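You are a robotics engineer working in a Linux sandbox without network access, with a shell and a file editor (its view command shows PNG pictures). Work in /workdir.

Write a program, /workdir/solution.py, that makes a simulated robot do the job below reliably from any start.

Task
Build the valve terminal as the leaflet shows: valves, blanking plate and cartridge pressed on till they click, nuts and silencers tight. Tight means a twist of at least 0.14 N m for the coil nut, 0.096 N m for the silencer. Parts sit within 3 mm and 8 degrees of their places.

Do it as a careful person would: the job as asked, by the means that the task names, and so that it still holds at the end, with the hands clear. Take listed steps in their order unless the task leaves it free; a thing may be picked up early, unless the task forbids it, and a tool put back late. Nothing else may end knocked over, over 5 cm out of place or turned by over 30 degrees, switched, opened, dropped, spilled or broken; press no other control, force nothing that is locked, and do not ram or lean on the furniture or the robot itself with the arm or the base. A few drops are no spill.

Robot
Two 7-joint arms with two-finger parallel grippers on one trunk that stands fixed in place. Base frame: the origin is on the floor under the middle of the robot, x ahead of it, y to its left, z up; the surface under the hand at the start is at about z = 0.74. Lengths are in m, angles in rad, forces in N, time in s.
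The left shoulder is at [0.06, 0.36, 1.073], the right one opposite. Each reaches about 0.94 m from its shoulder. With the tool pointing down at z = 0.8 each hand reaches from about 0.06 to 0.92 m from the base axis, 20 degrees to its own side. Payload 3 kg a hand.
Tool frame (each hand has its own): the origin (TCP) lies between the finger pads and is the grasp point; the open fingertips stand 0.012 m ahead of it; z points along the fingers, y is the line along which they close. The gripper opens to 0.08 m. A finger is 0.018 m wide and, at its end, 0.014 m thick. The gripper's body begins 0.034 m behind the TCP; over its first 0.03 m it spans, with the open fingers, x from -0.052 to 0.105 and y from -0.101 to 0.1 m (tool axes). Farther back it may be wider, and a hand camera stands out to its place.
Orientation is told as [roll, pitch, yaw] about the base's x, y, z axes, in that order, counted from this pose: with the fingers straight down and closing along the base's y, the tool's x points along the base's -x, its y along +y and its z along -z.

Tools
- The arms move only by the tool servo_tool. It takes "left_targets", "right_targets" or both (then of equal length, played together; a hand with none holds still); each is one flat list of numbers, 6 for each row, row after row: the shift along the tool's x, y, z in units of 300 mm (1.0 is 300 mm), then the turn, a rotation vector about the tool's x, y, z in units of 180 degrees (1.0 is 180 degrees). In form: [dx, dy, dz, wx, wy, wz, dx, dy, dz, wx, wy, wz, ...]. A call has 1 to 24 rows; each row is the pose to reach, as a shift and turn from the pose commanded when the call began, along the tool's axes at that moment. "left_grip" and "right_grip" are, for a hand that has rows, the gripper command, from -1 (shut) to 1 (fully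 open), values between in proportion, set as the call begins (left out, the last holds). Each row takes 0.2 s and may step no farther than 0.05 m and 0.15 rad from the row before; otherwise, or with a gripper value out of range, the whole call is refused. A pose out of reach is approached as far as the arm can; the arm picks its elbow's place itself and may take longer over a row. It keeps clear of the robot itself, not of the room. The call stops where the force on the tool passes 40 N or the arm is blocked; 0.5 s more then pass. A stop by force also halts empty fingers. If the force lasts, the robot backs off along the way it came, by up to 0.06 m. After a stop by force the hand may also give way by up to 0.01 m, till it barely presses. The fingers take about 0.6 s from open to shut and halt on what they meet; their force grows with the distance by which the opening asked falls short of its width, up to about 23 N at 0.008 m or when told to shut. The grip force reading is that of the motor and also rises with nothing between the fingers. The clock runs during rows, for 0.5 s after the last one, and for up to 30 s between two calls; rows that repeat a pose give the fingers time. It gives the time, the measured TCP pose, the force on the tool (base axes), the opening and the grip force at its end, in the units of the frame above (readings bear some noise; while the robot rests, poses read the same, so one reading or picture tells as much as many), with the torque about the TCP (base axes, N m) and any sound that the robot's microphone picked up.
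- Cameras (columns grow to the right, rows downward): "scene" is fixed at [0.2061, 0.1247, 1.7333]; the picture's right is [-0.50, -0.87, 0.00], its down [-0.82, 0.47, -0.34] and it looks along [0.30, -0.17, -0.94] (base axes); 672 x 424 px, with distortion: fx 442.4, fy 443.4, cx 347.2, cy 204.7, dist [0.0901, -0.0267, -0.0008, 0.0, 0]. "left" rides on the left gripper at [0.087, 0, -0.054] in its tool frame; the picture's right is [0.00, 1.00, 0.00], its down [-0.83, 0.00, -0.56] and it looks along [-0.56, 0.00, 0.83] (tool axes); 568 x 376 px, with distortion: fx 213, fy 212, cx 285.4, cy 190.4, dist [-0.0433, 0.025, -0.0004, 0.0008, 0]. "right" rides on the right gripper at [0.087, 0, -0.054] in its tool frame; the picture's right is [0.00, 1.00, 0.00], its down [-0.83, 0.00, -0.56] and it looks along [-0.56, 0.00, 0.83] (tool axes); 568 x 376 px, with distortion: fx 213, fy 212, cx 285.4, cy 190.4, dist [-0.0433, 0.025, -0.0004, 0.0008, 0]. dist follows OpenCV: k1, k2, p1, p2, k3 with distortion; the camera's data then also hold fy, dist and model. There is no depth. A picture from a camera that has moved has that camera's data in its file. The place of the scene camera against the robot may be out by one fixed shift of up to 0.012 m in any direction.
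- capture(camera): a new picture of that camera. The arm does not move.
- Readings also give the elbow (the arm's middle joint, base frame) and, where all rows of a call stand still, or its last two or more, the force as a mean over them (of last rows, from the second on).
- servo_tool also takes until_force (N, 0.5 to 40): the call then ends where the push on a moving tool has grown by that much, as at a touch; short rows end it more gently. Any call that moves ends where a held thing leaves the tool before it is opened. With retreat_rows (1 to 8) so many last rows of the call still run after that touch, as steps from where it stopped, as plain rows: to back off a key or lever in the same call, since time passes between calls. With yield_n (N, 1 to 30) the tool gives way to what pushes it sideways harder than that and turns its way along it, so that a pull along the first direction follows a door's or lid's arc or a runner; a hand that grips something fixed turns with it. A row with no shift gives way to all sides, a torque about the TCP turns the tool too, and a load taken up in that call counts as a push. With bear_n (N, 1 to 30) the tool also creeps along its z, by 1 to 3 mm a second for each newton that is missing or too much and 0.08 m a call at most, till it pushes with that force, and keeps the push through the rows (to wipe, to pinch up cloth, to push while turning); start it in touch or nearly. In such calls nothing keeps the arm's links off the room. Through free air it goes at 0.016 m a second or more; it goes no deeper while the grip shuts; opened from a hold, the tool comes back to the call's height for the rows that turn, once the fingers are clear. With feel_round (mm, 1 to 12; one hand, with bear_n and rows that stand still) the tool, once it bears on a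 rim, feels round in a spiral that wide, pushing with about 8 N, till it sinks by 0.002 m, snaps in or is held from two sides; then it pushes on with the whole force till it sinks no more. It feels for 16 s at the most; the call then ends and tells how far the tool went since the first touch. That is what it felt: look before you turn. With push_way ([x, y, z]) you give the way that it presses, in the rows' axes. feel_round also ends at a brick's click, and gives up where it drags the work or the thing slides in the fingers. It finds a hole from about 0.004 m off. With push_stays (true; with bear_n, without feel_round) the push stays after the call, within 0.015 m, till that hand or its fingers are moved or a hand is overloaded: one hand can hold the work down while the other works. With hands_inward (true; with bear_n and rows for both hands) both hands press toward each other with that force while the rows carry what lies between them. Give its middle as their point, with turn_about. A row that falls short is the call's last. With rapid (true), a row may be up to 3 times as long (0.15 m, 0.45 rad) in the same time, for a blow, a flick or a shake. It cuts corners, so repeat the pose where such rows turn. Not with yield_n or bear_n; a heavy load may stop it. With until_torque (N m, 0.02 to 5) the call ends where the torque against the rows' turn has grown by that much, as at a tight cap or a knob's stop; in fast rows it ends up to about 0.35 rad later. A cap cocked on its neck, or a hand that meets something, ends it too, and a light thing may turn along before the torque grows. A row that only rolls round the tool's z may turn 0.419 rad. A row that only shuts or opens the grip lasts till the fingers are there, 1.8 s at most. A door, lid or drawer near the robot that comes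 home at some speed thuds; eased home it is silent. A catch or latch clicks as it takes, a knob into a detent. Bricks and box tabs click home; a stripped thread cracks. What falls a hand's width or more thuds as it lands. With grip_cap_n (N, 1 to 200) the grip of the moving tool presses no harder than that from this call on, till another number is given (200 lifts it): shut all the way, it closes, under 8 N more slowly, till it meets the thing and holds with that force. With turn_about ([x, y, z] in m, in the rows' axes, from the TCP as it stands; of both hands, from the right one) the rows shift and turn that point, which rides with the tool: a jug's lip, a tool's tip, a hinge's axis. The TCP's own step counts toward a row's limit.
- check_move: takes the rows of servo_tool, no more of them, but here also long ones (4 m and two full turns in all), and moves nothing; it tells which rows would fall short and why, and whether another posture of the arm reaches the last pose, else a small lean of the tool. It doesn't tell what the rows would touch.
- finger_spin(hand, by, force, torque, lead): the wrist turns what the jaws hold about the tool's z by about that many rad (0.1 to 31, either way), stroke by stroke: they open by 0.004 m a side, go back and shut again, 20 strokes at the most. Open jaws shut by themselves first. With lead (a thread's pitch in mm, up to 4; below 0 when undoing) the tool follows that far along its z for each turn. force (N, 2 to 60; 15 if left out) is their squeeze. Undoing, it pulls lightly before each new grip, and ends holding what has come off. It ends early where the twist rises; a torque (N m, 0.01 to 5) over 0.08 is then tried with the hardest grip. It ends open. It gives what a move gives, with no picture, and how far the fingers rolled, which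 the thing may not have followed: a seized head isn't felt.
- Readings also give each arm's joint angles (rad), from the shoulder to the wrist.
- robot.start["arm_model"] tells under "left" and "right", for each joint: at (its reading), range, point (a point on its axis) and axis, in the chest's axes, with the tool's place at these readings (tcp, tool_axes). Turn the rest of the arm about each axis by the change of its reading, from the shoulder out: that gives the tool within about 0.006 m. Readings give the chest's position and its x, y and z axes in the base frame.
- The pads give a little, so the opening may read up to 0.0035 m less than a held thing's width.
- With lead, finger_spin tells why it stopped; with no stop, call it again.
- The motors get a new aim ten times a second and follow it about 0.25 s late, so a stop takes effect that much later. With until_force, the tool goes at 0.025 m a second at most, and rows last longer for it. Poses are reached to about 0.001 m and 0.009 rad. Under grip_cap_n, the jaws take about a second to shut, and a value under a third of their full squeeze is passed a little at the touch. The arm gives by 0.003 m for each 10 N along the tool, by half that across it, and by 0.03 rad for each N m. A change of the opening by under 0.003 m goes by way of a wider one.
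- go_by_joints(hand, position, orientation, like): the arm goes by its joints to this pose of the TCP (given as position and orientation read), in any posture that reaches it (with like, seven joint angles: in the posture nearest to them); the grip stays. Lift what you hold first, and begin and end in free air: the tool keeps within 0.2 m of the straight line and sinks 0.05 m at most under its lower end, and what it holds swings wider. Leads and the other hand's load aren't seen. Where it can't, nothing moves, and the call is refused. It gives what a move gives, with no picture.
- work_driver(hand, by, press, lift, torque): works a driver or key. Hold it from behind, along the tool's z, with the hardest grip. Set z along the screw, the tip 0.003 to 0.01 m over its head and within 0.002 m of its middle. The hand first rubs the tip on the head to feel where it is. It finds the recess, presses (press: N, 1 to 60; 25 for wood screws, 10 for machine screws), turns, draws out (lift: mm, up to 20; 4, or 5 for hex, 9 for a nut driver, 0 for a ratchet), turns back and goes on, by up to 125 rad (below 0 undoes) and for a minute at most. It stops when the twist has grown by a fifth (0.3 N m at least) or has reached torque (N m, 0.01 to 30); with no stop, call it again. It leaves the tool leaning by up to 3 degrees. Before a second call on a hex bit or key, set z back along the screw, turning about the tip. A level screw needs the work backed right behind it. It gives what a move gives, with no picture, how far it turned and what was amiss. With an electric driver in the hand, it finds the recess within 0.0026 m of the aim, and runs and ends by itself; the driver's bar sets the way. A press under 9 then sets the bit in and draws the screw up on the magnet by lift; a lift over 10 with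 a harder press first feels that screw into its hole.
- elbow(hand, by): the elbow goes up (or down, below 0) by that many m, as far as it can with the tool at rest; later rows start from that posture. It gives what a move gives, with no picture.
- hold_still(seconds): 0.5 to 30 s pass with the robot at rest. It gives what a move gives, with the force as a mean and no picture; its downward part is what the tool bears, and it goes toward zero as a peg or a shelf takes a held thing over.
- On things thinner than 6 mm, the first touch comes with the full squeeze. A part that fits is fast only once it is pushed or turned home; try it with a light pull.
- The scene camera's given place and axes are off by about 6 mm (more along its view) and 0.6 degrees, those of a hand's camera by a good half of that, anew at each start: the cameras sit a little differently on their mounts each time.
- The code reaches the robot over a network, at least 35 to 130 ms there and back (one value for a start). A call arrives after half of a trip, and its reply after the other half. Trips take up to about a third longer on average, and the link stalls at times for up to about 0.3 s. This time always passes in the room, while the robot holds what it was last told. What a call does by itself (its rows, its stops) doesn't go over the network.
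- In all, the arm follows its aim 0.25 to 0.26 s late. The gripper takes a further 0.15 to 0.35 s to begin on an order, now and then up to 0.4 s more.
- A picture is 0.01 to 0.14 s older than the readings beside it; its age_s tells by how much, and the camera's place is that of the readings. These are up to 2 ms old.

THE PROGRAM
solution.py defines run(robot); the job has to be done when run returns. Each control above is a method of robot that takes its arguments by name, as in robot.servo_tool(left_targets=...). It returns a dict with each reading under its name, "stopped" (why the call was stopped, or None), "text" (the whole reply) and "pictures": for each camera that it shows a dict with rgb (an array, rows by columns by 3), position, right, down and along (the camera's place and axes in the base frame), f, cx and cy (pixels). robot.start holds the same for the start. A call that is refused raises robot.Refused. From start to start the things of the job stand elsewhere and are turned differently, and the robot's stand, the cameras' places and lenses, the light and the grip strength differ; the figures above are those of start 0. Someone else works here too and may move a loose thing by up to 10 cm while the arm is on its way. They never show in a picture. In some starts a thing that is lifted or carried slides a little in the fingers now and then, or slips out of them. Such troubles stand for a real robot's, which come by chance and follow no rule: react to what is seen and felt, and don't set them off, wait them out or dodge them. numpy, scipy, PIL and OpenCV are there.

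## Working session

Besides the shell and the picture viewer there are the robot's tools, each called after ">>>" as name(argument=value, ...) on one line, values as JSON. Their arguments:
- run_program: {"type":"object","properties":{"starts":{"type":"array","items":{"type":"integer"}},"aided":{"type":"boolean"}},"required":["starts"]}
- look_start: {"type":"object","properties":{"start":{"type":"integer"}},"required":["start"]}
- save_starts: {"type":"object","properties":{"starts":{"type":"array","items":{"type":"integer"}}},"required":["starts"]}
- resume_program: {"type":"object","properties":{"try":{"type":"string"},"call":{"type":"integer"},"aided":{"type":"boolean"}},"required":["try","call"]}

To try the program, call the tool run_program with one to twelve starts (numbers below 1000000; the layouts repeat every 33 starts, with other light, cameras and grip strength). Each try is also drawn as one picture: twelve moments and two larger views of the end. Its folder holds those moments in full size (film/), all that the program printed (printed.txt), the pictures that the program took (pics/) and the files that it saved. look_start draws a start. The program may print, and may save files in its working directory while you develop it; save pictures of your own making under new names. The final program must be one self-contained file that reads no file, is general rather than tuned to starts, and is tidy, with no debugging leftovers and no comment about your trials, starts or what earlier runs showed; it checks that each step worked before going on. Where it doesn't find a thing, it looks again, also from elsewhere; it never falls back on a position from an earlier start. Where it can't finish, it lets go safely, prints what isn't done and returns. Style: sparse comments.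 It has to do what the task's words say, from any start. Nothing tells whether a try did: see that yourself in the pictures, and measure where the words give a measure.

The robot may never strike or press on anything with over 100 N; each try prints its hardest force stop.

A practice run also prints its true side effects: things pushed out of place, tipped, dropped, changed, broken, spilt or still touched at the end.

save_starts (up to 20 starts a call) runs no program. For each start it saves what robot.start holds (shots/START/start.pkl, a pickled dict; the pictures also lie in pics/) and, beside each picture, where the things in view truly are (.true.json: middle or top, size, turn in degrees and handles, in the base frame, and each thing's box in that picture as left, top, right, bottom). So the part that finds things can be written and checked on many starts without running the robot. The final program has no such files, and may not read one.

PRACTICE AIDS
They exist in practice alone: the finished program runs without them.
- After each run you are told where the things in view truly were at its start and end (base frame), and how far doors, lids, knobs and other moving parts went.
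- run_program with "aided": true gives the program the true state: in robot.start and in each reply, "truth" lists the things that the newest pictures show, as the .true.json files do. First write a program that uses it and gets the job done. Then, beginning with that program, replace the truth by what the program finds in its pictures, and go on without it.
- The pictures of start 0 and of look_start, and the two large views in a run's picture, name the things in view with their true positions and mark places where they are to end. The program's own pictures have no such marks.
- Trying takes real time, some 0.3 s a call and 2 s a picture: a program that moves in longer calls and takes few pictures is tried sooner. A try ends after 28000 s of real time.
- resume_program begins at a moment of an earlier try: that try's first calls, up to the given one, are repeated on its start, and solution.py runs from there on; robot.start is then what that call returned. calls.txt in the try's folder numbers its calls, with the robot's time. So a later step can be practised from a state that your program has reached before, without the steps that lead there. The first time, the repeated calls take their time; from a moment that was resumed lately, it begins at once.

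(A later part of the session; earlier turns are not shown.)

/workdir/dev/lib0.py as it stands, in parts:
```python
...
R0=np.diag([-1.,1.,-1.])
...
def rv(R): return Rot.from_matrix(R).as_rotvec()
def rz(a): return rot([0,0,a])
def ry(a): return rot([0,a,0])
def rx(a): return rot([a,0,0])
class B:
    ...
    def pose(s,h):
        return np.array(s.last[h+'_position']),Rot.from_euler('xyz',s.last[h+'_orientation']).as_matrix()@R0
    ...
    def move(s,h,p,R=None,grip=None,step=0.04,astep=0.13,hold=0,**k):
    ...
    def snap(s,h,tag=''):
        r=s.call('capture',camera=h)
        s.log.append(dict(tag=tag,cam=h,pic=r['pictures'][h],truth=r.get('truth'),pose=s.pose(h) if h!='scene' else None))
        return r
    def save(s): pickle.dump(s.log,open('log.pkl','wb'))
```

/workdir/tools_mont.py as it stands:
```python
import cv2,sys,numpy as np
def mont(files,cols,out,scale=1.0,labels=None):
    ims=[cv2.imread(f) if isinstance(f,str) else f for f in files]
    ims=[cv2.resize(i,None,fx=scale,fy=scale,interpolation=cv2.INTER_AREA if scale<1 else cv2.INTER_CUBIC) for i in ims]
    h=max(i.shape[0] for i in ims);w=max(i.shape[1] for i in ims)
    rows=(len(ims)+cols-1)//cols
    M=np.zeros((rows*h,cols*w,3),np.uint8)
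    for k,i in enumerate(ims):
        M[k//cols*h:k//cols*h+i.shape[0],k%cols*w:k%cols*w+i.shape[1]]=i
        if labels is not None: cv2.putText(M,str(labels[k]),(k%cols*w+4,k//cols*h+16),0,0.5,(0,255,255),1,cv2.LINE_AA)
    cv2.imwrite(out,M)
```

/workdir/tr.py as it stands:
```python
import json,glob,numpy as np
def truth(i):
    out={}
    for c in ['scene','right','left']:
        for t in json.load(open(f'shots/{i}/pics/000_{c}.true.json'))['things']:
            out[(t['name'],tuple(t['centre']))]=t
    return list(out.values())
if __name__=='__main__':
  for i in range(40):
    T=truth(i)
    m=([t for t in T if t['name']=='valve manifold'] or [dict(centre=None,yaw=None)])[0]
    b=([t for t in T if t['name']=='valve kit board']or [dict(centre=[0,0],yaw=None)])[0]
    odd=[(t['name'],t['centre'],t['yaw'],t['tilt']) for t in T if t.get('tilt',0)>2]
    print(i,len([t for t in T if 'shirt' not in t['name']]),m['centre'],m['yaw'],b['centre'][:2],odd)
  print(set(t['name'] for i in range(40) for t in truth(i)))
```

View /workdir/tmp/m.png

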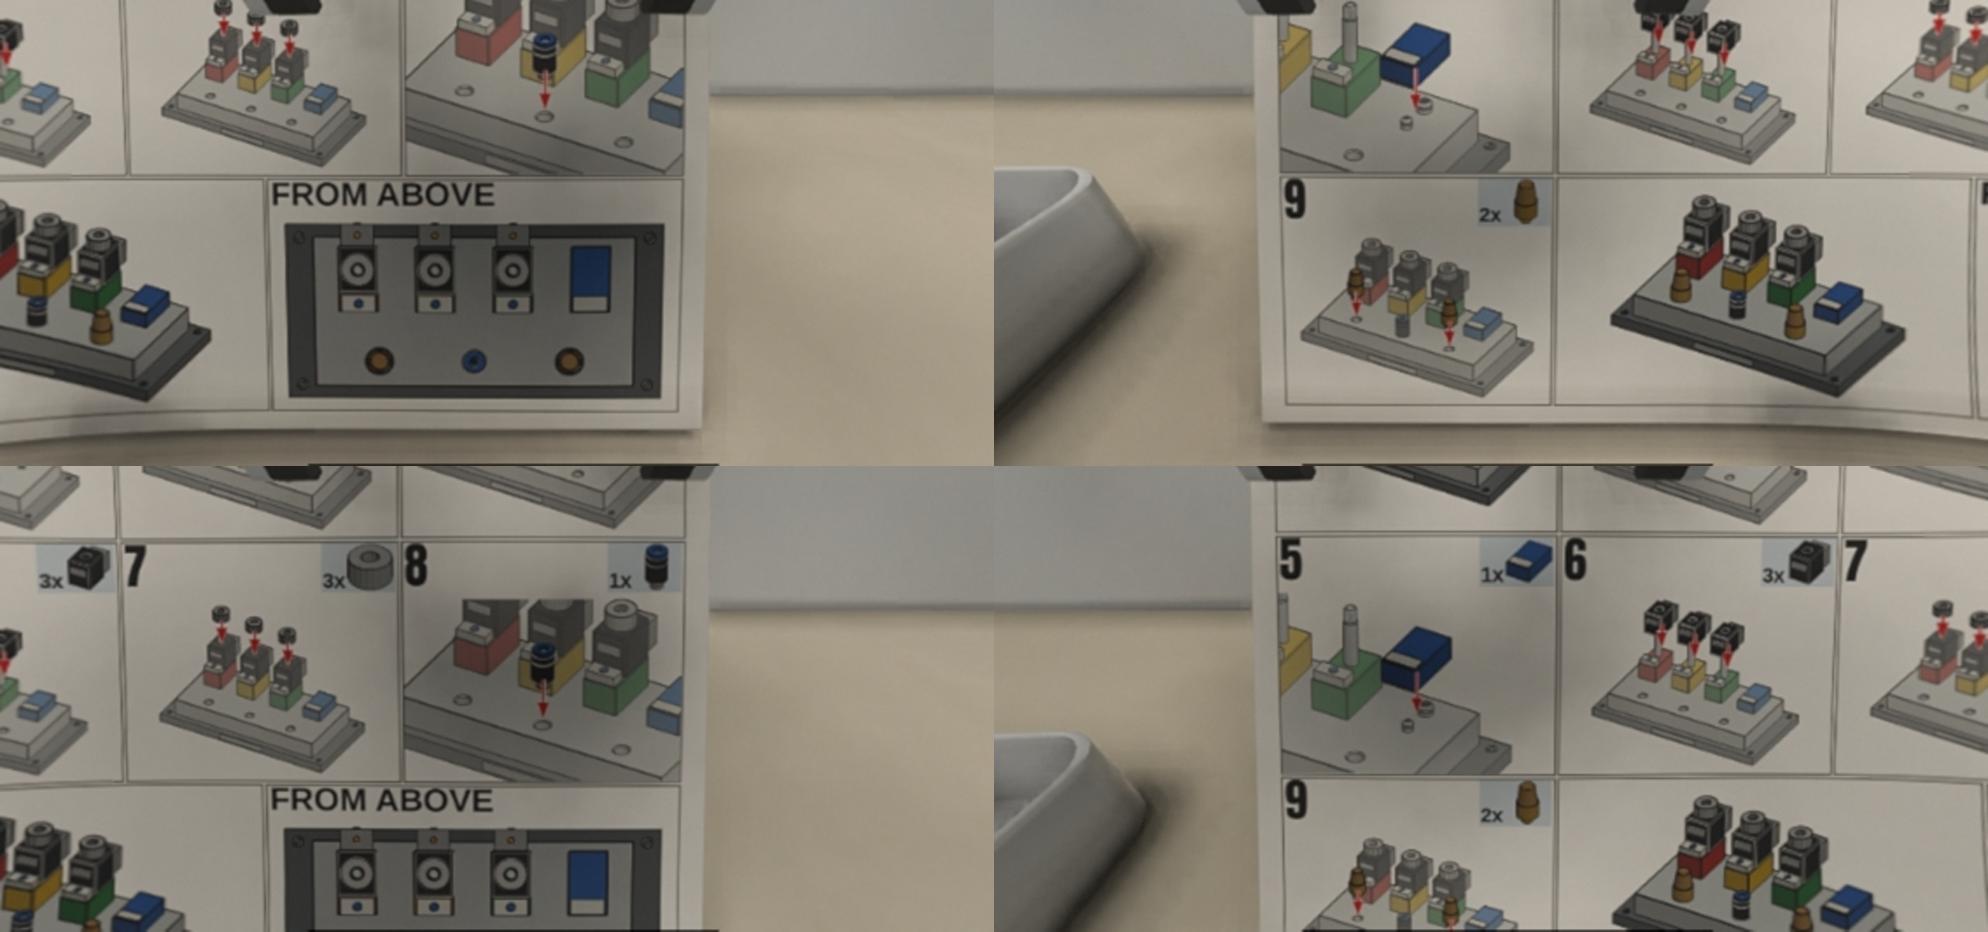

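View /workdir/tmp/m2.png

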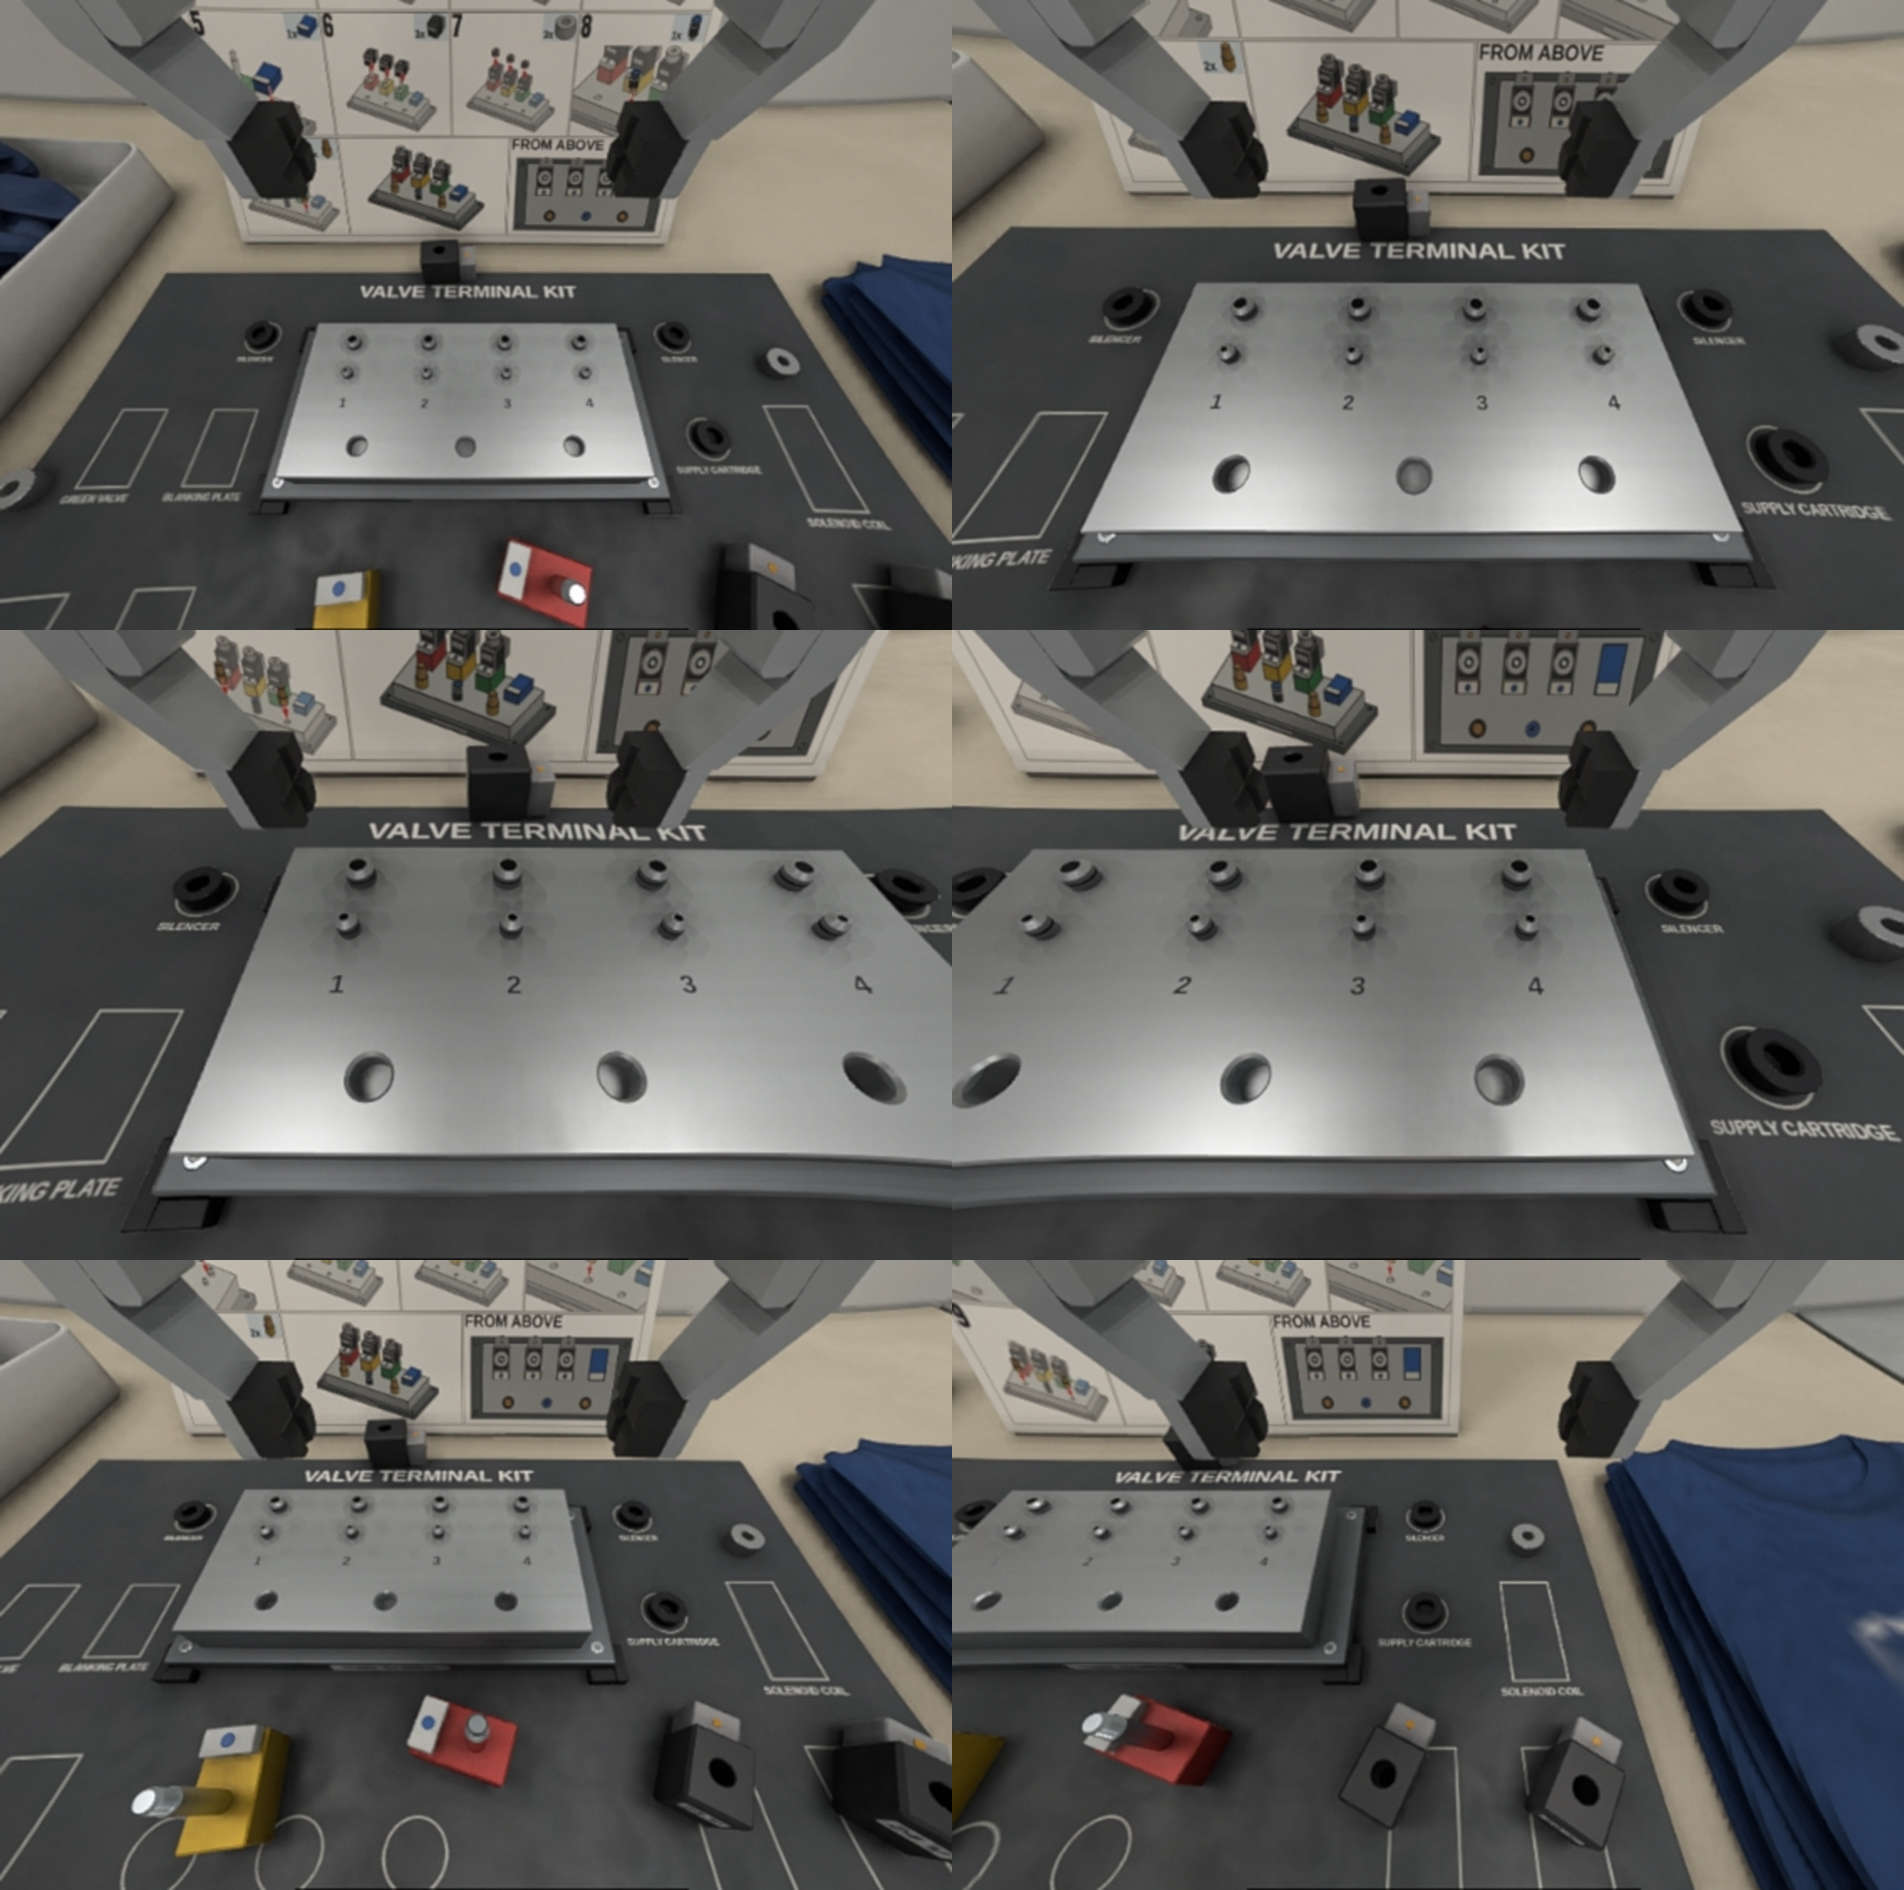

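```bash
cd /workdir; cat > dev/chk.py <<'E'
import pickle,numpy as np
from scipy.spatial.transform import Rotation as Rot
np.set_printoptions(precision=4,suppress=True)
L=pickle.load(open('runs/004_start4/log.pkl','rb'))
for e in L:
    p,R=e['pose'];c=e['pic']
    Rc=np.array([c['right'],c['down'],c['along']]).T
    print(R.T@(c['position']-p)*1000, Rot.from_matrix(R.T@Rc).as_rotvec()*1000, c['age_s'])
for i in range(12):
    s=pickle.load(open(f'shots/{i}/start.pkl','rb'))
    for h in('left','right'):
        c=s['pictures'][h]; print(i,h,c['rgb'].shape,c['f'],c['fy'],c['cx'],c['cy'],c['dist'],c['model'],(c['position']-s[h+'_position'])*1000, c['along'], s[h+'_orientation'])
    c=s['pictures']['scene'];print('   ',c['position'],c['f'],c['dist'],c['model'])
E
python3 dev/chk.py
cat > dev/leaf.py <<'E'
import pickle,numpy as np,cv2,sys
sys.path.insert(0,'.')
from tr import truth
from tools_mont import mont
def proj(c,P):
    Rc=np.array([c['right'],c['down'],c['along']]);q=(P-c['position'])@Rc.T
    x=q[...,0]/q[...,2];y=q[...,1]/q[...,2];r=x*x+y*y;k1,k2,p1,p2,k3=c['dist']
    d=1+k1*r+k2*r*r
    return np.stack([c['f']*(x*d+2*p1*x*y+p2*(r+2*x*x))+c['cx'],c['fy']*(y*d+p1*(r+2*y*y)+2*p2*x*y)+c['cy']],-1)
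out=[]
man={}
for i in range(40):
    T=truth(i)
    for t in T:
        if t['name']=='valve manifold': man[i%33]=np.array(t['centre'])
        if t['name']=='wash basket': man.setdefault(i%33,np.array(t['centre'])-[0.03,0.475,0])
        if t['name']=='folded lab shirt' and t['centre'][2]>0.76: man.setdefault(i%33,np.array(t['centre'])-[-0.036,-0.454,0])
pickle.dump(man,open('dev/man.pkl','wb'))
for i in range(33):
    s=pickle.load(open(f'shots/{i}/start.pkl','rb'))
    c0=man[i]+[0.266,0.014,0];c0[2]=0.873
    a=np.radians(63);u=np.array([np.cos(a),0,np.sin(a)])
    V,Y=np.meshgrid(np.linspace(0.12,-0.16,224),np.linspace(0.21,-0.21,336),indexing='ij')
    P=c0+V[...,None]*u+Y[...,None]*np.array([0,1,0])
    h='right' if i%1==0 else 'left'
    best=None
    for h in('right','left','scene'):
        c=s['pictures'][h];m=proj(c,P).astype(np.float32)
        im=cv2.remap(c['rgb'][...,::-1].copy(),m[...,0],m[...,1],cv2.INTER_CUBIC)
        sc=cv2.Laplacian(cv2.GaussianBlur(im,(0,0),1.2),cv2.CV_32F).__abs__().clip(0,10).mean()
        if best is None or sc>best[0]: best=(sc,im)
    out.append(best[1])
mont(out,6,'tmp/m.png',1,range(33))
E
python3 dev/leaf.py
```

```text
[ 86.9479  -0.4    -52.8439] [-469.0986 -467.2443 1518.5194] 0.031
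[ 86.7755  -0.241  -52.9872] [-467.8165 -468.3288 1518.0541] 0.025
[ 86.9034   0.1911 -53.3739] [-468.5253 -464.9644 1518.1272] 0.039
[ 87.1614   0.198  -52.6103] [-468.7722 -467.6776 1517.6551] 0.033
[ 86.4731  -0.5387 -53.2946] [-466.1931 -468.492  1520.5898] 0.037
[ 87.1779   0.098  -52.5104] [-467.6193 -466.4856 1517.4736] 0.032
[ 87.0291  -0.1071 -52.661 ] [-469.5622 -466.4395 1517.5141] 0.026
[ 86.6855  -0.3408 -53.0604] [-466.6559 -467.0749 1518.7155] 0.03
[ 86.8421  -0.1018 -53.0177] [-467.19   -466.4705 1517.7953] 0.044
[ 86.897   -0.207  -52.7116] [-469.6944 -465.5164 1517.4851] 0.038
[ 86.7961  -0.6262 -52.7737] [-465.4059 -468.2509 1518.2818] 0.019
[ 86.3061  -0.1661 -52.7273] [-467.7097 -467.472  1519.7232] 0.013
[ 86.7075  -0.4649 -52.8253] [-468.155  -468.0185 1519.7763] 0.033
[ 86.6014  -0.3402 -52.9   ] [-466.0402 -468.1487 1518.9763] 0.027
[ 86.4935   0.1199 -53.2732] [-465.7902 -467.9451 1518.201 ] 0.031
[ 86.8053  -0.195  -52.6264] [-467.3318 -467.0107 1518.7812] 0.025
[ 87.0069  -0.0524 -52.9261] [-466.6618 -468.8782 1519.2235] 0.03
0 left (376, 568, 3) 213.0 212.0 285.4 190.4 [-0.0433  0.025  -0.0004  0.0008  0.    ] radial [-86.9  -0.9  53.5] [ 0.5622 -0.0002 -0.827 ] [0.0, 0.0, 0.0]
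0 right (376, 568, 3) 213.0 212.0 285.4 190.4 [-0.0433  0.025  -0.0004  0.0008  0.    ] radial [-86.5  -0.1  52.9] [ 0.5619 -0.0001 -0.8272] [0.0, 0.0, 0.0]
    [0.2061 0.1247 1.7333] 442.4 [ 0.0901 -0.0267 -0.0008  0.      0.    ] radial
1 left (376, 568, 3) 213.0 212.0 285.4 190.4 [-0.0433  0.025  -0.0004  0.0008  0.    ] radial [-86.5  -0.4  53.2] [ 0.5627  0.0001 -0.8266] [0.0, 0.0, 0.0]
1 right (376, 568, 3) 213.0 212.0 285.4 190.4 [-0.0433  0.025  -0.0004  0.0008  0.    ] radial [-86.7  -0.2  52.8] [ 0.5628  0.0005 -0.8267] [0.0, 0.0, 0.0]
    [0.547  0.3198 1.7175] 549.6 [ 0.0901 -0.0267 -0.0008  0.      0.    ] radial
2 left (376, 568, 3) 213.0 212.0 285.4 190.4 [-0.0433  0.025  -0.0004  0.0008  0.    ] radial [-86.7  -0.4  53.3] [ 0.5632 -0.0004 -0.8263] [0.0, 0.0, 0.0]
2 right (376, 568, 3) 213.0 212.0 285.4 190.4 [-0.0433  0.025  -0.0004  0.0008  0.    ] radial [-86.7   0.1  53.5] [ 0.5628 -0.0005 -0.8266] [0.0, 0.0, 0.0]
    [0.1823 0.1822 1.7231] 470.1 [ 0.0901 -0.0267 -0.0008  0.      0.    ] radial
3 left (376, 568, 3) 213.0 212.0 285.4 190.4 [-0.0433  0.025  -0.0004  0.0008  0.    ] radial [-85.9  -0.1  53.1] [ 0.5639 -0.0021 -0.8258] [0.0, 0.0, 0.0]
3 right (376, 568, 3) 213.0 212.0 285.4 190.4 [-0.0433  0.025  -0.0004  0.0008  0.    ] radial [-86.7  -0.3  52.6] [ 0.5639 -0.0021 -0.8259] [0.0, 0.0, 0.0]
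    [0.2436 0.0245 1.7022] 446.1 [ 0.0901 -0.0267 -0.0008  0.      0.    ] radial
4 left (376, 568, 3) 213.0 212.0 285.4 190.4 [-0.0433  0.025  -0.0004  0.0008  0.    ] radial [-86.2   0.3  53.4] [ 0.5623  0.0001 -0.827 ] [0.0, 0.0, 0.0]
4 right (376, 568, 3) 213.0 212.0 285.4 190.4 [-0.0433  0.025  -0.0004  0.0008  0.    ] radial [-86.7  -0.2  52.7] [ 0.5618 -0.     -0.8273] [0.0, 0.0, -0.001]
    [0.0234 0.014  1.6804] 418.8 [ 0.0901 -0.0267 -0.0008  0.      0.    ] radial
5 left (376, 568, 3) 213.0 212.0 285.4 190.4 [-0.0433  0.025  -0.0004  0.0008  0.    ] radial [-87.   -0.5  53.1] [ 0.5609  0.0004 -0.8279] [0.0, 0.0, 0.0]
5 right (376, 568, 3) 213.0 212.0 285.4 190.4 [-0.0433  0.025  -0.0004  0.0008  0.    ] radial [-86.5   0.3  52.6] [ 0.5607  0.0006 -0.828 ] [0.0, 0.0, 0.0]
    [ 0.5144 -0.1687  1.7492] 433.8 [ 0.0901 -0.0267 -0.0008  0.      0.    ] radial
6 left (376, 568, 3) 213.0 212.0 285.4 190.4 [-0.0433  0.025  -0.0004  0.0008  0.    ] radial [-87.2  -0.2  53.2] [ 0.5624 -0.0002 -0.8269] [0.0, 0.0, 0.0]
6 right (376, 568, 3) 213.0 212.0 285.4 190.4 [-0.0433  0.025  -0.0004  0.0008  0.    ] radial [-86.6   0.3  52.9] [ 0.5624 -0.0004 -0.8269] [0.0, 0.0, 0.0]
    [0.476  0.0567 1.743 ] 390.3 [ 0.0901 -0.0267 -0.0008  0.      0.    ] radial
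7 left (376, 568, 3) 213.0 212.0 285.4 190.4 [-0.0433  0.025  -0.0004  0.0008  0.    ] radial [-86.5  -0.5  53.3] [ 0.5625  0.0016 -0.8268] [0.0, 0.0, 0.0]
7 right (376, 568, 3) 213.0 212.0 285.4 190.4 [-0.0433  0.025  -0.0004  0.0008  0.    ] radial [-86.9  -0.1  52.9] [ 0.5627  0.0014 -0.8267] [0.0, 0.0, 0.0]
    [ 0.3508 -0.1037  1.7547] 414.8 [ 0.0901 -0.0267 -0.0008  0.      0.    ] radial
8 left (376, 568, 3) 213.0 212.0 285.4 190.4 [-0.0433  0.025  -0.0004  0.0008  0.    ] radial [-86.2   0.1  53.2] [ 0.5611  0.0001 -0.8277] [0.0, 0.0, 0.0]
8 right (376, 568, 3) 213.0 212.0 285.4 190.4 [-0.0433  0.025  -0.0004  0.0008  0.    ] radial [-86.4  -0.3  52.9] [ 0.5611 -0.0004 -0.8278] [0.0, 0.0, 0.0]
    [ 0.5969 -0.0223  1.7518] 410.3 [ 0.0901 -0.0267 -0.0008  0.      0.    ] radial
9 left (376, 568, 3) 213.0 212.0 285.4 190.4 [-0.0433  0.025  -0.0004  0.0008  0.    ] radial [-86.4  -0.3  53.4] [ 0.5619 -0.0008 -0.8273] [0.0, 0.0, 0.0]
9 right (376, 568, 3) 213.0 212.0 285.4 190.4 [-0.0433  0.025  -0.0004  0.0008  0.    ] radial [-86.8   0.2  52.7] [ 0.5616 -0.001  -0.8274] [0.0, 0.0, 0.0]
    [0.4752 0.2117 1.7726] 446.6 [ 0.0901 -0.0267 -0.0008  0.      0.    ] radial
10 left (376, 568, 3) 213.0 212.0 285.4 190.4 [-0.0433  0.025  -0.0004  0.0008  0.    ] radial [-87.1   0.8  53.2] [ 0.5629  0.0007 -0.8265] [0.0, 0.0, 0.0]
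10 right (376, 568, 3) 213.0 212.0 285.4 190.4 [-0.0433  0.025  -0.0004  0.0008  0.    ] radial [-86.1  -0.1  52.4] [ 0.5629  0.0006 -0.8266] [0.0, 0.0, 0.0]
    [0.3691 0.0491 1.7651] 419.1 [ 0.0901 -0.0267 -0.0008  0.      0.    ] radial
11 left (376, 568, 3) 213.0 212.0 285.4 190.4 [-0.0433  0.025  -0.0004  0.0008  0.    ] radial [-87.2  -0.3  53.4] [ 0.5623 -0.0019 -0.8269] [0.0, 0.0, 0.0]
11 right (376, 568, 3) 213.0 212.0 285.4 190.4 [-0.0433  0.025  -0.0004  0.0008  0.    ] radial [-86.5   0.   52.6] [ 0.5621 -0.0019 -0.827 ] [0.0, 0.0, 0.0]
    [ 0.4479 -0.1247  1.7479] 436.5 [ 0.0901 -0.0267 -0.0008  0.      0.    ] radial
```

View /workdir/tmp/m.png

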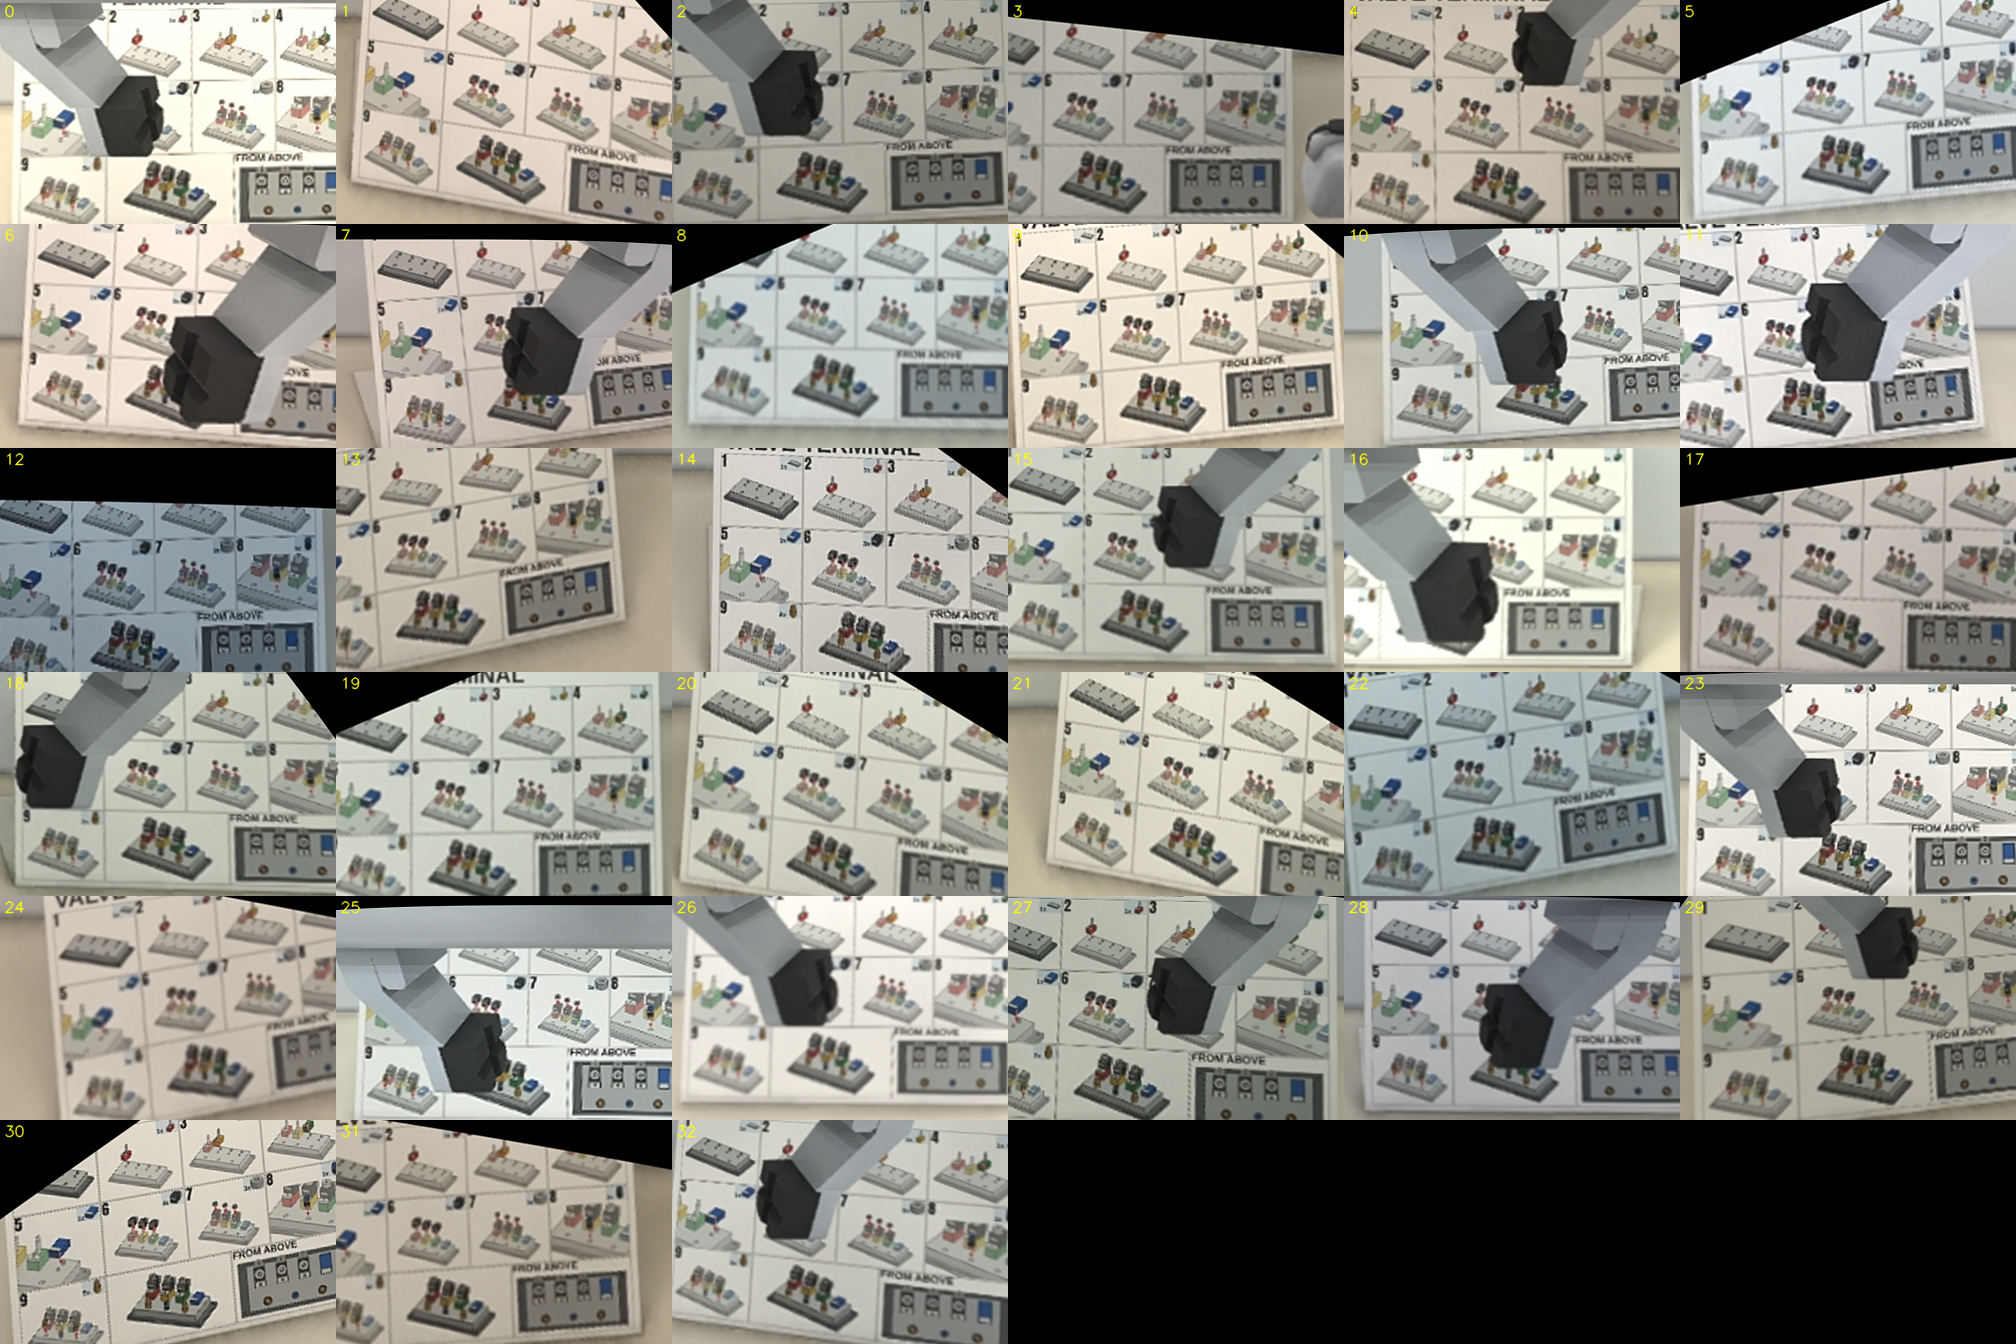

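```bash
cd /workdir; cat >> dev/lib0.py <<'E'
CAMP=np.array([0.0868,0,-0.0529])
def tool(yaw=0,pitch=0,roll=0):
    return rz(np.radians(yaw))@ry(-np.radians(pitch))@rx(np.radians(roll))@R0
def view(b,h,target,dist,yaw,pitch,off=15,tag=''):
    R=tool(yaw,pitch)
    a=np.radians(34.2-off); d=R@np.array([-np.sin(a),0,np.cos(a)])
    p=np.array(target)-d*dist-R@CAMP
    b.move(h,p,R); b.snap(h,tag)
    print(tag,h,np.round((b.pose(h)[0]-p)*1000,1),np.round(rv(b.pose(h)[1].T@R),3),np.round(p,3))
def find(T,name): return [t for t in T if t['name']==name]
E
cat dev/lib0.py > solution.py; cat >> solution.py <<'E'
def run(robot):
    b=B(robot)
    b.move('left',[0.45,0.3,1.1])
    b.move('right',[0.45,-0.08,1.0],grip=1)
    for yaw in (0,90,45):
        b.move('right',[0.45,-0.08,1.0],tool(yaw))
        view(b,'left',[0.45,-0.08,1.03],0.24,-90,65,off=8,tag='grip%d'%yaw); b.log[-1]['other']=b.pose('right'); b.snap('right','self')
    b.move('right',[0.45,-0.08,1.0],tool(90),grip=-0.35,hold=5)
    b.snap('left','grip90b');b.log[-1]['other']=b.pose('right');b.snap('right','self')
    b.move('right',[0.45,-0.08,1.0],tool(90),grip=-1,hold=5)
    b.snap('left','grip90c');b.log[-1]['other']=b.pose('right');b.snap('right','self')
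    b.move('right',[0.45,-0.05,1.1],tool(90,70),grip=0.,hold=3)
    view(b,'left',[0.45,-0.05,1.1],0.2,-90,65,off=8,tag='gripbelow'); b.log[-1]['other']=b.pose('right');b.snap('right','self')
    b.move('right',[0.45,-0.1,1.05],tool(0),grip=1)
    b.move('left',[0.4,0.4,1.1],R0)
    M=[0.491,-0.04,0.785]
    for yaw in (0,40,80,120,-40,-80):
        b.move('right',b.cmd['right'][0]*[1,1,0]+[0,0,0.95],tool(yaw))
        view(b,'right',M,0.15,yaw,0,off=10,tag='man')
        if abs(yaw)<90: view(b,'right',M,0.2,yaw,20,off=10,tag='man')
    for name,c in (('valve',[0.395,-0.081,0.775]),('coil',[0.386,-0.191,0.764]),('nut',[0.316,-0.197,0.754]),('sil',[0.301,-0.284,0.766]),('cart',[0.265,-0.116,0.756])):
        for yaw in (-70,0,70,140):
            b.move('right',b.cmd['right'][0]*[1,1,0]+[0,0,0.92])
            b.move('right',[c[0],c[1],0.92],tool(yaw))
            view(b,'right',c,0.125,yaw,0,off=-2 if name!='cart' else 3,tag=name)
    b.move('right',[0.4,-0.3,1.0],R0)
    for name,c in (('plate',[0.28,0.156,0.754]),('sil',[0.301,0.202,0.766])):
        for yaw in (-140,-70,0,70):
            b.move('left',b.cmd['left'][0]*[1,1,0]+[0,0,0.92])
            b.move('left',[c[0],c[1],0.92],tool(yaw))
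            view(b,'left',c,0.125,yaw,0,off=0,tag=name)
    b.save()
E
```

```text
(no output)
```

>>> run_program(starts=[37], aided=true)

```text
start 37: the program ran to its end; ended at 181 s after 167 calls; force stops 0; side effects: none; picture: runs/005_start37/film.png
truly, at the start (base frame, m): solenoid coil middle [0.617, -0.023, 0.764], turned -176.0 degrees; solenoid coil middle [0.386, -0.191, 0.764], turned -116.0 degrees; solenoid coil middle [0.38, -0.274, 0.764], turned -123.0 degrees; red valve middle [0.395, -0.081, 0.781], turned 162.0 degrees; yellow valve middle [0.376, 0.019, 0.781], turned 96.0 degrees; green valve middle [0.296, -0.033, 0.781], turned 25.0 degrees; coil nut middle [0.316, -0.197, 0.754], turned -151.0 degrees; coil nut middle [0.441, 0.23, 0.754], turned -155.0 degrees; coil nut middle [0.524, -0.275, 0.754], turned 154.0 degrees; blanking plate middle [0.28, 0.156, 0.754], turned -80.0 degrees; silencer middle [0.301, 0.202, 0.766], turned -122.0 degrees; silencer middle [0.301, -0.284, 0.766], turned 83.0 degrees; supply cartridge middle [0.265, -0.116, 0.756], turned -115.0 degrees; folded lab shirt middle [0.455, -0.494, 0.769], turned -89.0 degrees; folded lab shirt middle [0.472, -0.489, 0.749], turned -91.0 degrees; valve kit leaflet middle [0.757, -0.026, 0.873], turned -90.0 degrees
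truly, at the end (base frame, m): solenoid coil middle [0.386, -0.191, 0.764], turned -116.0 degrees; solenoid coil middle [0.38, -0.274, 0.764], turned -123.0 degrees; red valve middle [0.395, -0.081, 0.781], turned 162.0 degrees; yellow valve middle [0.376, 0.019, 0.781], turned 96.0 degrees; green valve middle [0.296, -0.033, 0.781], turned 25.0 degrees; coil nut middle [0.316, -0.197, 0.754], turned -151.0 degrees; coil nut middle [0.441, 0.23, 0.754], turned -155.0 degrees; blanking plate middle [0.28, 0.156, 0.754], turned -80.0 degrees; silencer middle [0.301, 0.202, 0.766], turned -122.0 degrees; silencer middle [0.301, -0.284, 0.766], turned 83.0 degrees; supply cartridge middle [0.265, -0.116, 0.756], turned -115.0 degrees; lab shirt middle [0.407, 0.441, 0.79]
0.8] [-0.001 -0.003  0.002] [ 0.484 -0.079  0.908]
man right [-3.2 -0.2 -0.9] [0.    0.    0.002] [ 0.478 -0.018  0.869]
man right [-2.5  0.3  0.8] [-0.    -0.002  0.004] [ 0.51  -0.056  0.869]
man right [-2.1  2.2 -1.4] [0.002 0.005 0.   ] [ 0.461 -0.014  0.908]
man right [ 0.7 -1.7  1.2] [-0.002 -0.002  0.003] [ 0.495 -0.065  0.869]
man right [ 2.  -0.7  1.1] [-0.003 -0.     0.002] [ 0.484 -0.001  0.908]
valve right [ 1.1 -2.4  2.6] [-0.     0.002 -0.   ] [ 0.399 -0.093  0.823]
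valve right [1.1 3.7 0.9] [-0.    -0.003  0.002] [ 0.408 -0.081  0.823]
valve right [ 0.1 -0.7  0. ] [ 0.002 -0.002  0.   ] [ 0.399 -0.069  0.823]
valve right [ 1.4  1.2 -1.4] [0.    0.002 0.002] [ 0.385 -0.073  0.823]
coil right [-12.8  50.9  -1.3] [ 0.002  0.006 -1.117] [ 0.39  -0.203  0.812]
coil right [-13.8  47.7  84.5] [-0.005  0.008 -1.128] [ 0.399 -0.191  0.812]
coil right [ -7.5  39.4 178.8] [-1.100e-02 -2.000e-03 -2.297e+00] [ 0.39  -0.179  0.812]
coil right [  5.   47.6 276.1] [0.021 0.016 2.849] [ 0.376 -0.183  0.812]
nut right [ 59.9  75.6 386.8] [-0.013  0.022  0.361] [ 0.32  -0.209  0.802]
nut right [ 56.   55.7 399.4] [-0.034  0.013 -0.855] [ 0.329 -0.197  0.802]
nut right [ 70.2  32.9 407.8] [-0.036 -0.011 -2.086] [ 0.32  -0.185  0.802]
nut right [ 86.   27.8 410.6] [0.023 0.048 2.973] [ 0.306 -0.189  0.802]
sil right [ 89.5 126.  401.7] [-0.039  0.021  0.348] [ 0.305 -0.296  0.814]
sil right [ 86.3 105.  411.6] [-0.044 -0.004 -0.873] [ 0.314 -0.284  0.814]
sil right [ 99.9  85.7 418.1] [-0.036 -0.035 -2.102] [ 0.305 -0.272  0.814]
sil right [117.3  79.1 423.4] [0.004 0.074 2.963] [ 0.291 -0.276  0.814]
cart right [140.2 -68.  431. ] [-0.054  0.019  0.336] [ 0.273 -0.137  0.81 ]
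cart right [129.7 -99.1 437.3] [-0.062 -0.025 -0.885] [ 0.287 -0.116  0.81 ]
cart right [ 149.1 -131.8  442.7] [-0.038 -0.067 -2.106] [ 0.273 -0.095  0.81 ]
cart right [ 173.9 -132.3  441.1] [-0.008  0.118  2.95 ] [ 0.248 -0.102  0.81 ]
plate left [ 2.2  2.5 -0.3] [0.    0.003 0.001] [0.267 0.145 0.804]
plate left [-0.6  1.2  1.2] [-0.004  0.002 -0.003] [0.286 0.14  0.804]
plate left [-0.6 -0.6  2.1] [-0.002 -0.004  0.002] [0.297 0.156 0.804]
plate left [ 0.3  2.  -2.4] [-0.002  0.     0.003] [0.286 0.172 0.804]
sil left [ 1.6 -0.1 70.3] [ 0.002  0.006 -1.491] [0.288 0.191 0.816]
sil left [-16.4   8.3 139.5] [ 0.003  0.022 -2.658] [0.307 0.186 0.816]
sil left [-24.2  -5.5 233.7] [ 0.024 -0.025  2.494] [0.318 0.202 0.816]
sil left [ -8.6 -19.  330.5] [0.026 0.    1.452] [0.307 0.218 0.816]
```

```bash
cd /workdir; head -c 3500 runs/005_start37/printed.txt; python3 -c "
from tools_mont import *
import pickle
L=pickle.load(open('runs/005_start37/log.pkl','rb'))
print([(i,e['tag']) for i,e in enumerate(L)])
I=[e['pic']['rgb'][::-1,::-1,::-1].copy() for e in L]
mont([I[k][60:,100:470] for k in (0,2,4,6,8,10)],3,'tmp/m.png',1.8)
mont([I[k][120:330,150:420] for k in (23,24,25,26,43,44,45,46)],4,'tmp/m2.png',1.8)
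"
```

```text
grip0 left [1.5 0.9 0.3] [ 0.    -0.001 -0.003] [0.45  0.075 1.081]
grip90 left [1.3 1.  0.4] [ 0.001 -0.003 -0.   ] [0.45  0.075 1.081]
grip45 left [1.3 1.  0.4] [ 0.001 -0.003 -0.   ] [0.45  0.075 1.081]
gripbelow left [ 0.  -1.4  0.9] [ 0.003 -0.006  0.002] [0.45  0.065 1.152]
man right [-2.6 -0.6 -1.3] [-0.003  0.     0.   ] [ 0.516 -0.04   0.869]
man right [-1.5  0.8  1.4] [0.    0.002 0.   ] [ 0.451 -0.04   0.908]
man right [ 1.4 -1.8 -2.1] [0.    0.    0.002] [ 0.51  -0.024  0.869]
man right [-2.  -0.6 -2.3] [-0.001  0.002 -0.   ] [ 0.461 -0.066  0.908]
man right [-1.1  0.9 -1.6] [-0.    -0.003  0.002] [ 0.495 -0.015  0.869]
man right [-0.8 -0.5 -0.8] [-0.001 -0.003  0.002] [ 0.484 -0.079  0.908]
man right [-3.2 -0.2 -0.9] [0.    0.    0.002] [ 0.478 -0.018  0.869]
man right [-2.5  0.3  0.8] [-0.    -0.002  0.004] [ 0.51  -0.056  0.869]
man right [-2.1  2.2 -1.4] [0.002 0.005 0.   ] [ 0.461 -0.014  0.908]
man right [ 0.7 -1.7  1.2] [-0.002 -0.002  0.003] [ 0.495 -0.065  0.869]
man right [ 2.  -0.7  1.1] [-0.003 -0.     0.002] [ 0.484 -0.001  0.908]
valve right [ 1.1 -2.4  2.6] [-0.     0.002 -0.   ] [ 0.399 -0.093  0.823]
valve right [1.1 3.7 0.9] [-0.    -0.003  0.002] [ 0.408 -0.081  0.823]
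valve right [ 0.1 -0.7  0. ] [ 0.002 -0.002  0.   ] [ 0.399 -0.069  0.823]
valve right [ 1.4  1.2 -1.4] [0.    0.002 0.002] [ 0.385 -0.073  0.823]
coil right [-12.8  50.9  -1.3] [ 0.002  0.006 -1.117] [ 0.39  -0.203  0.812]
coil right [-13.8  47.7  84.5] [-0.005  0.008 -1.128] [ 0.399 -0.191  0.812]
coil right [ -7.5  39.4 178.8] [-1.100e-02 -2.000e-03 -2.297e+00] [ 0.39  -0.179  0.812]
coil right [  5.   47.6 276.1] [0.021 0.016 2.849] [ 0.376 -0.183  0.812]
nut right [ 59.9  75.6 386.8] [-0.013  0.022  0.361] [ 0.32  -0.209  0.802]
nut right [ 56.   55.7 399.4] [-0.034  0.013 -0.855] [ 0.329 -0.197  0.802]
nut right [ 70.2  32.9 407.8] [-0.036 -0.011 -2.086] [ 0.32  -0.185  0.802]
nut right [ 86.   27.8 410.6] [0.023 0.048 2.973] [ 0.306 -0.189  0.802]
sil right [ 89.5 126.  401.7] [-0.039  0.021  0.348] [ 0.305 -0.296  0.814]
sil right [ 86.3 105.  411.6] [-0.044 -0.004 -0.873] [ 0.314 -0.284  0.814]
sil right [ 99.9  85.7 418.1] [-0.036 -0.035 -2.102] [ 0.305 -0.272  0.814]
sil right [117.3  79.1 423.4] [0.004 0.074 2.963] [ 0.291 -0.276  0.814]
cart right [140.2 -68.  431. ] [-0.054  0.019  0.336] [ 0.273 -0.137  0.81 ]
cart right [129.7 -99.1 437.3] [-0.062 -0.025 -0.885] [ 0.287 -0.116  0.81 ]
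cart right [ 149.1 -131.8  442.7] [-0.038 -0.067 -2.106] [ 0.273 -0.095  0.81 ]
cart right [ 173.9 -132.3  441.1] [-0.008  0.118  2.95 ] [ 0.248 -0.102  0.81 ]
plate left [ 2.2  2.5 -0.3] [0.    0.003 0.001] [0.267 0.145 0.804]
plate left [-0.6  1.2  1.2] [-0.004  0.002 -0.003] [0.286 0.14  0.804]
plate left [-0.6 -0.6  2.1] [-0.002 -0.004  0.002] [0.297 0.156 0.804]
plate left [ 0.3  2.  -2.4] [-0.002  0.     0.003] [0.286 0.172 0.804]
sil left [ 1.6 -0.1 70.3] [ 0.002  0.006 -1.491] [0.288 0.191 0.816]
sil left [-16.4   8.3 139.5] [ 0.003  0.022 -2.658] [0.307 0.186 0.816]
sil left [-24.2  -5.5 233.7] [ 0.024 -0.025  2.494] [0.318 0.202 0.816]
sil left [ -8.6 -19.  330.5] [0.026 0.    1.452] [0.307 0.218 0.816]
[(0, 'grip0'), (1, 'self'), (2, 'grip90'), (3, 'self'), (4, 'grip45'), (5, 'self'), (6, 'grip90b'), (7, 'self'), (8, 'grip90c'), (9, 'self'), (10, 'gripbelow'), (11, 'self'), (12, 'man'), (13, 'man'), (14, 'man'), (15, 'man'), (16, 'man'), (17, 'man'), (18, 'man'), (19, 'man'), (20, 'man'), (21, 'man'), (22, 'man'), (23, 'valve'), (24, 'valve'), (25, 'valve'), (26, 'valve'), (27, 'coil'), (28, 'coil'), (29, 'coil'), (30, 'coil'), (31, 'nut'), (32, 'nut'), (33, 'nut'), (34, 'nut'), (35, 'sil'), (36, 'sil'), (37, 'sil'), (38, 'sil'), (39, 'cart'), (40, 'cart'), (41, 'cart'), (42, 'cart'), (43, 'plate'), (44, 'plate'), (45, 'plate'), (46, 'plate'), (47, 'sil'), (48, 'sil'), (49, 'sil'), (50, 'sil')]
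```

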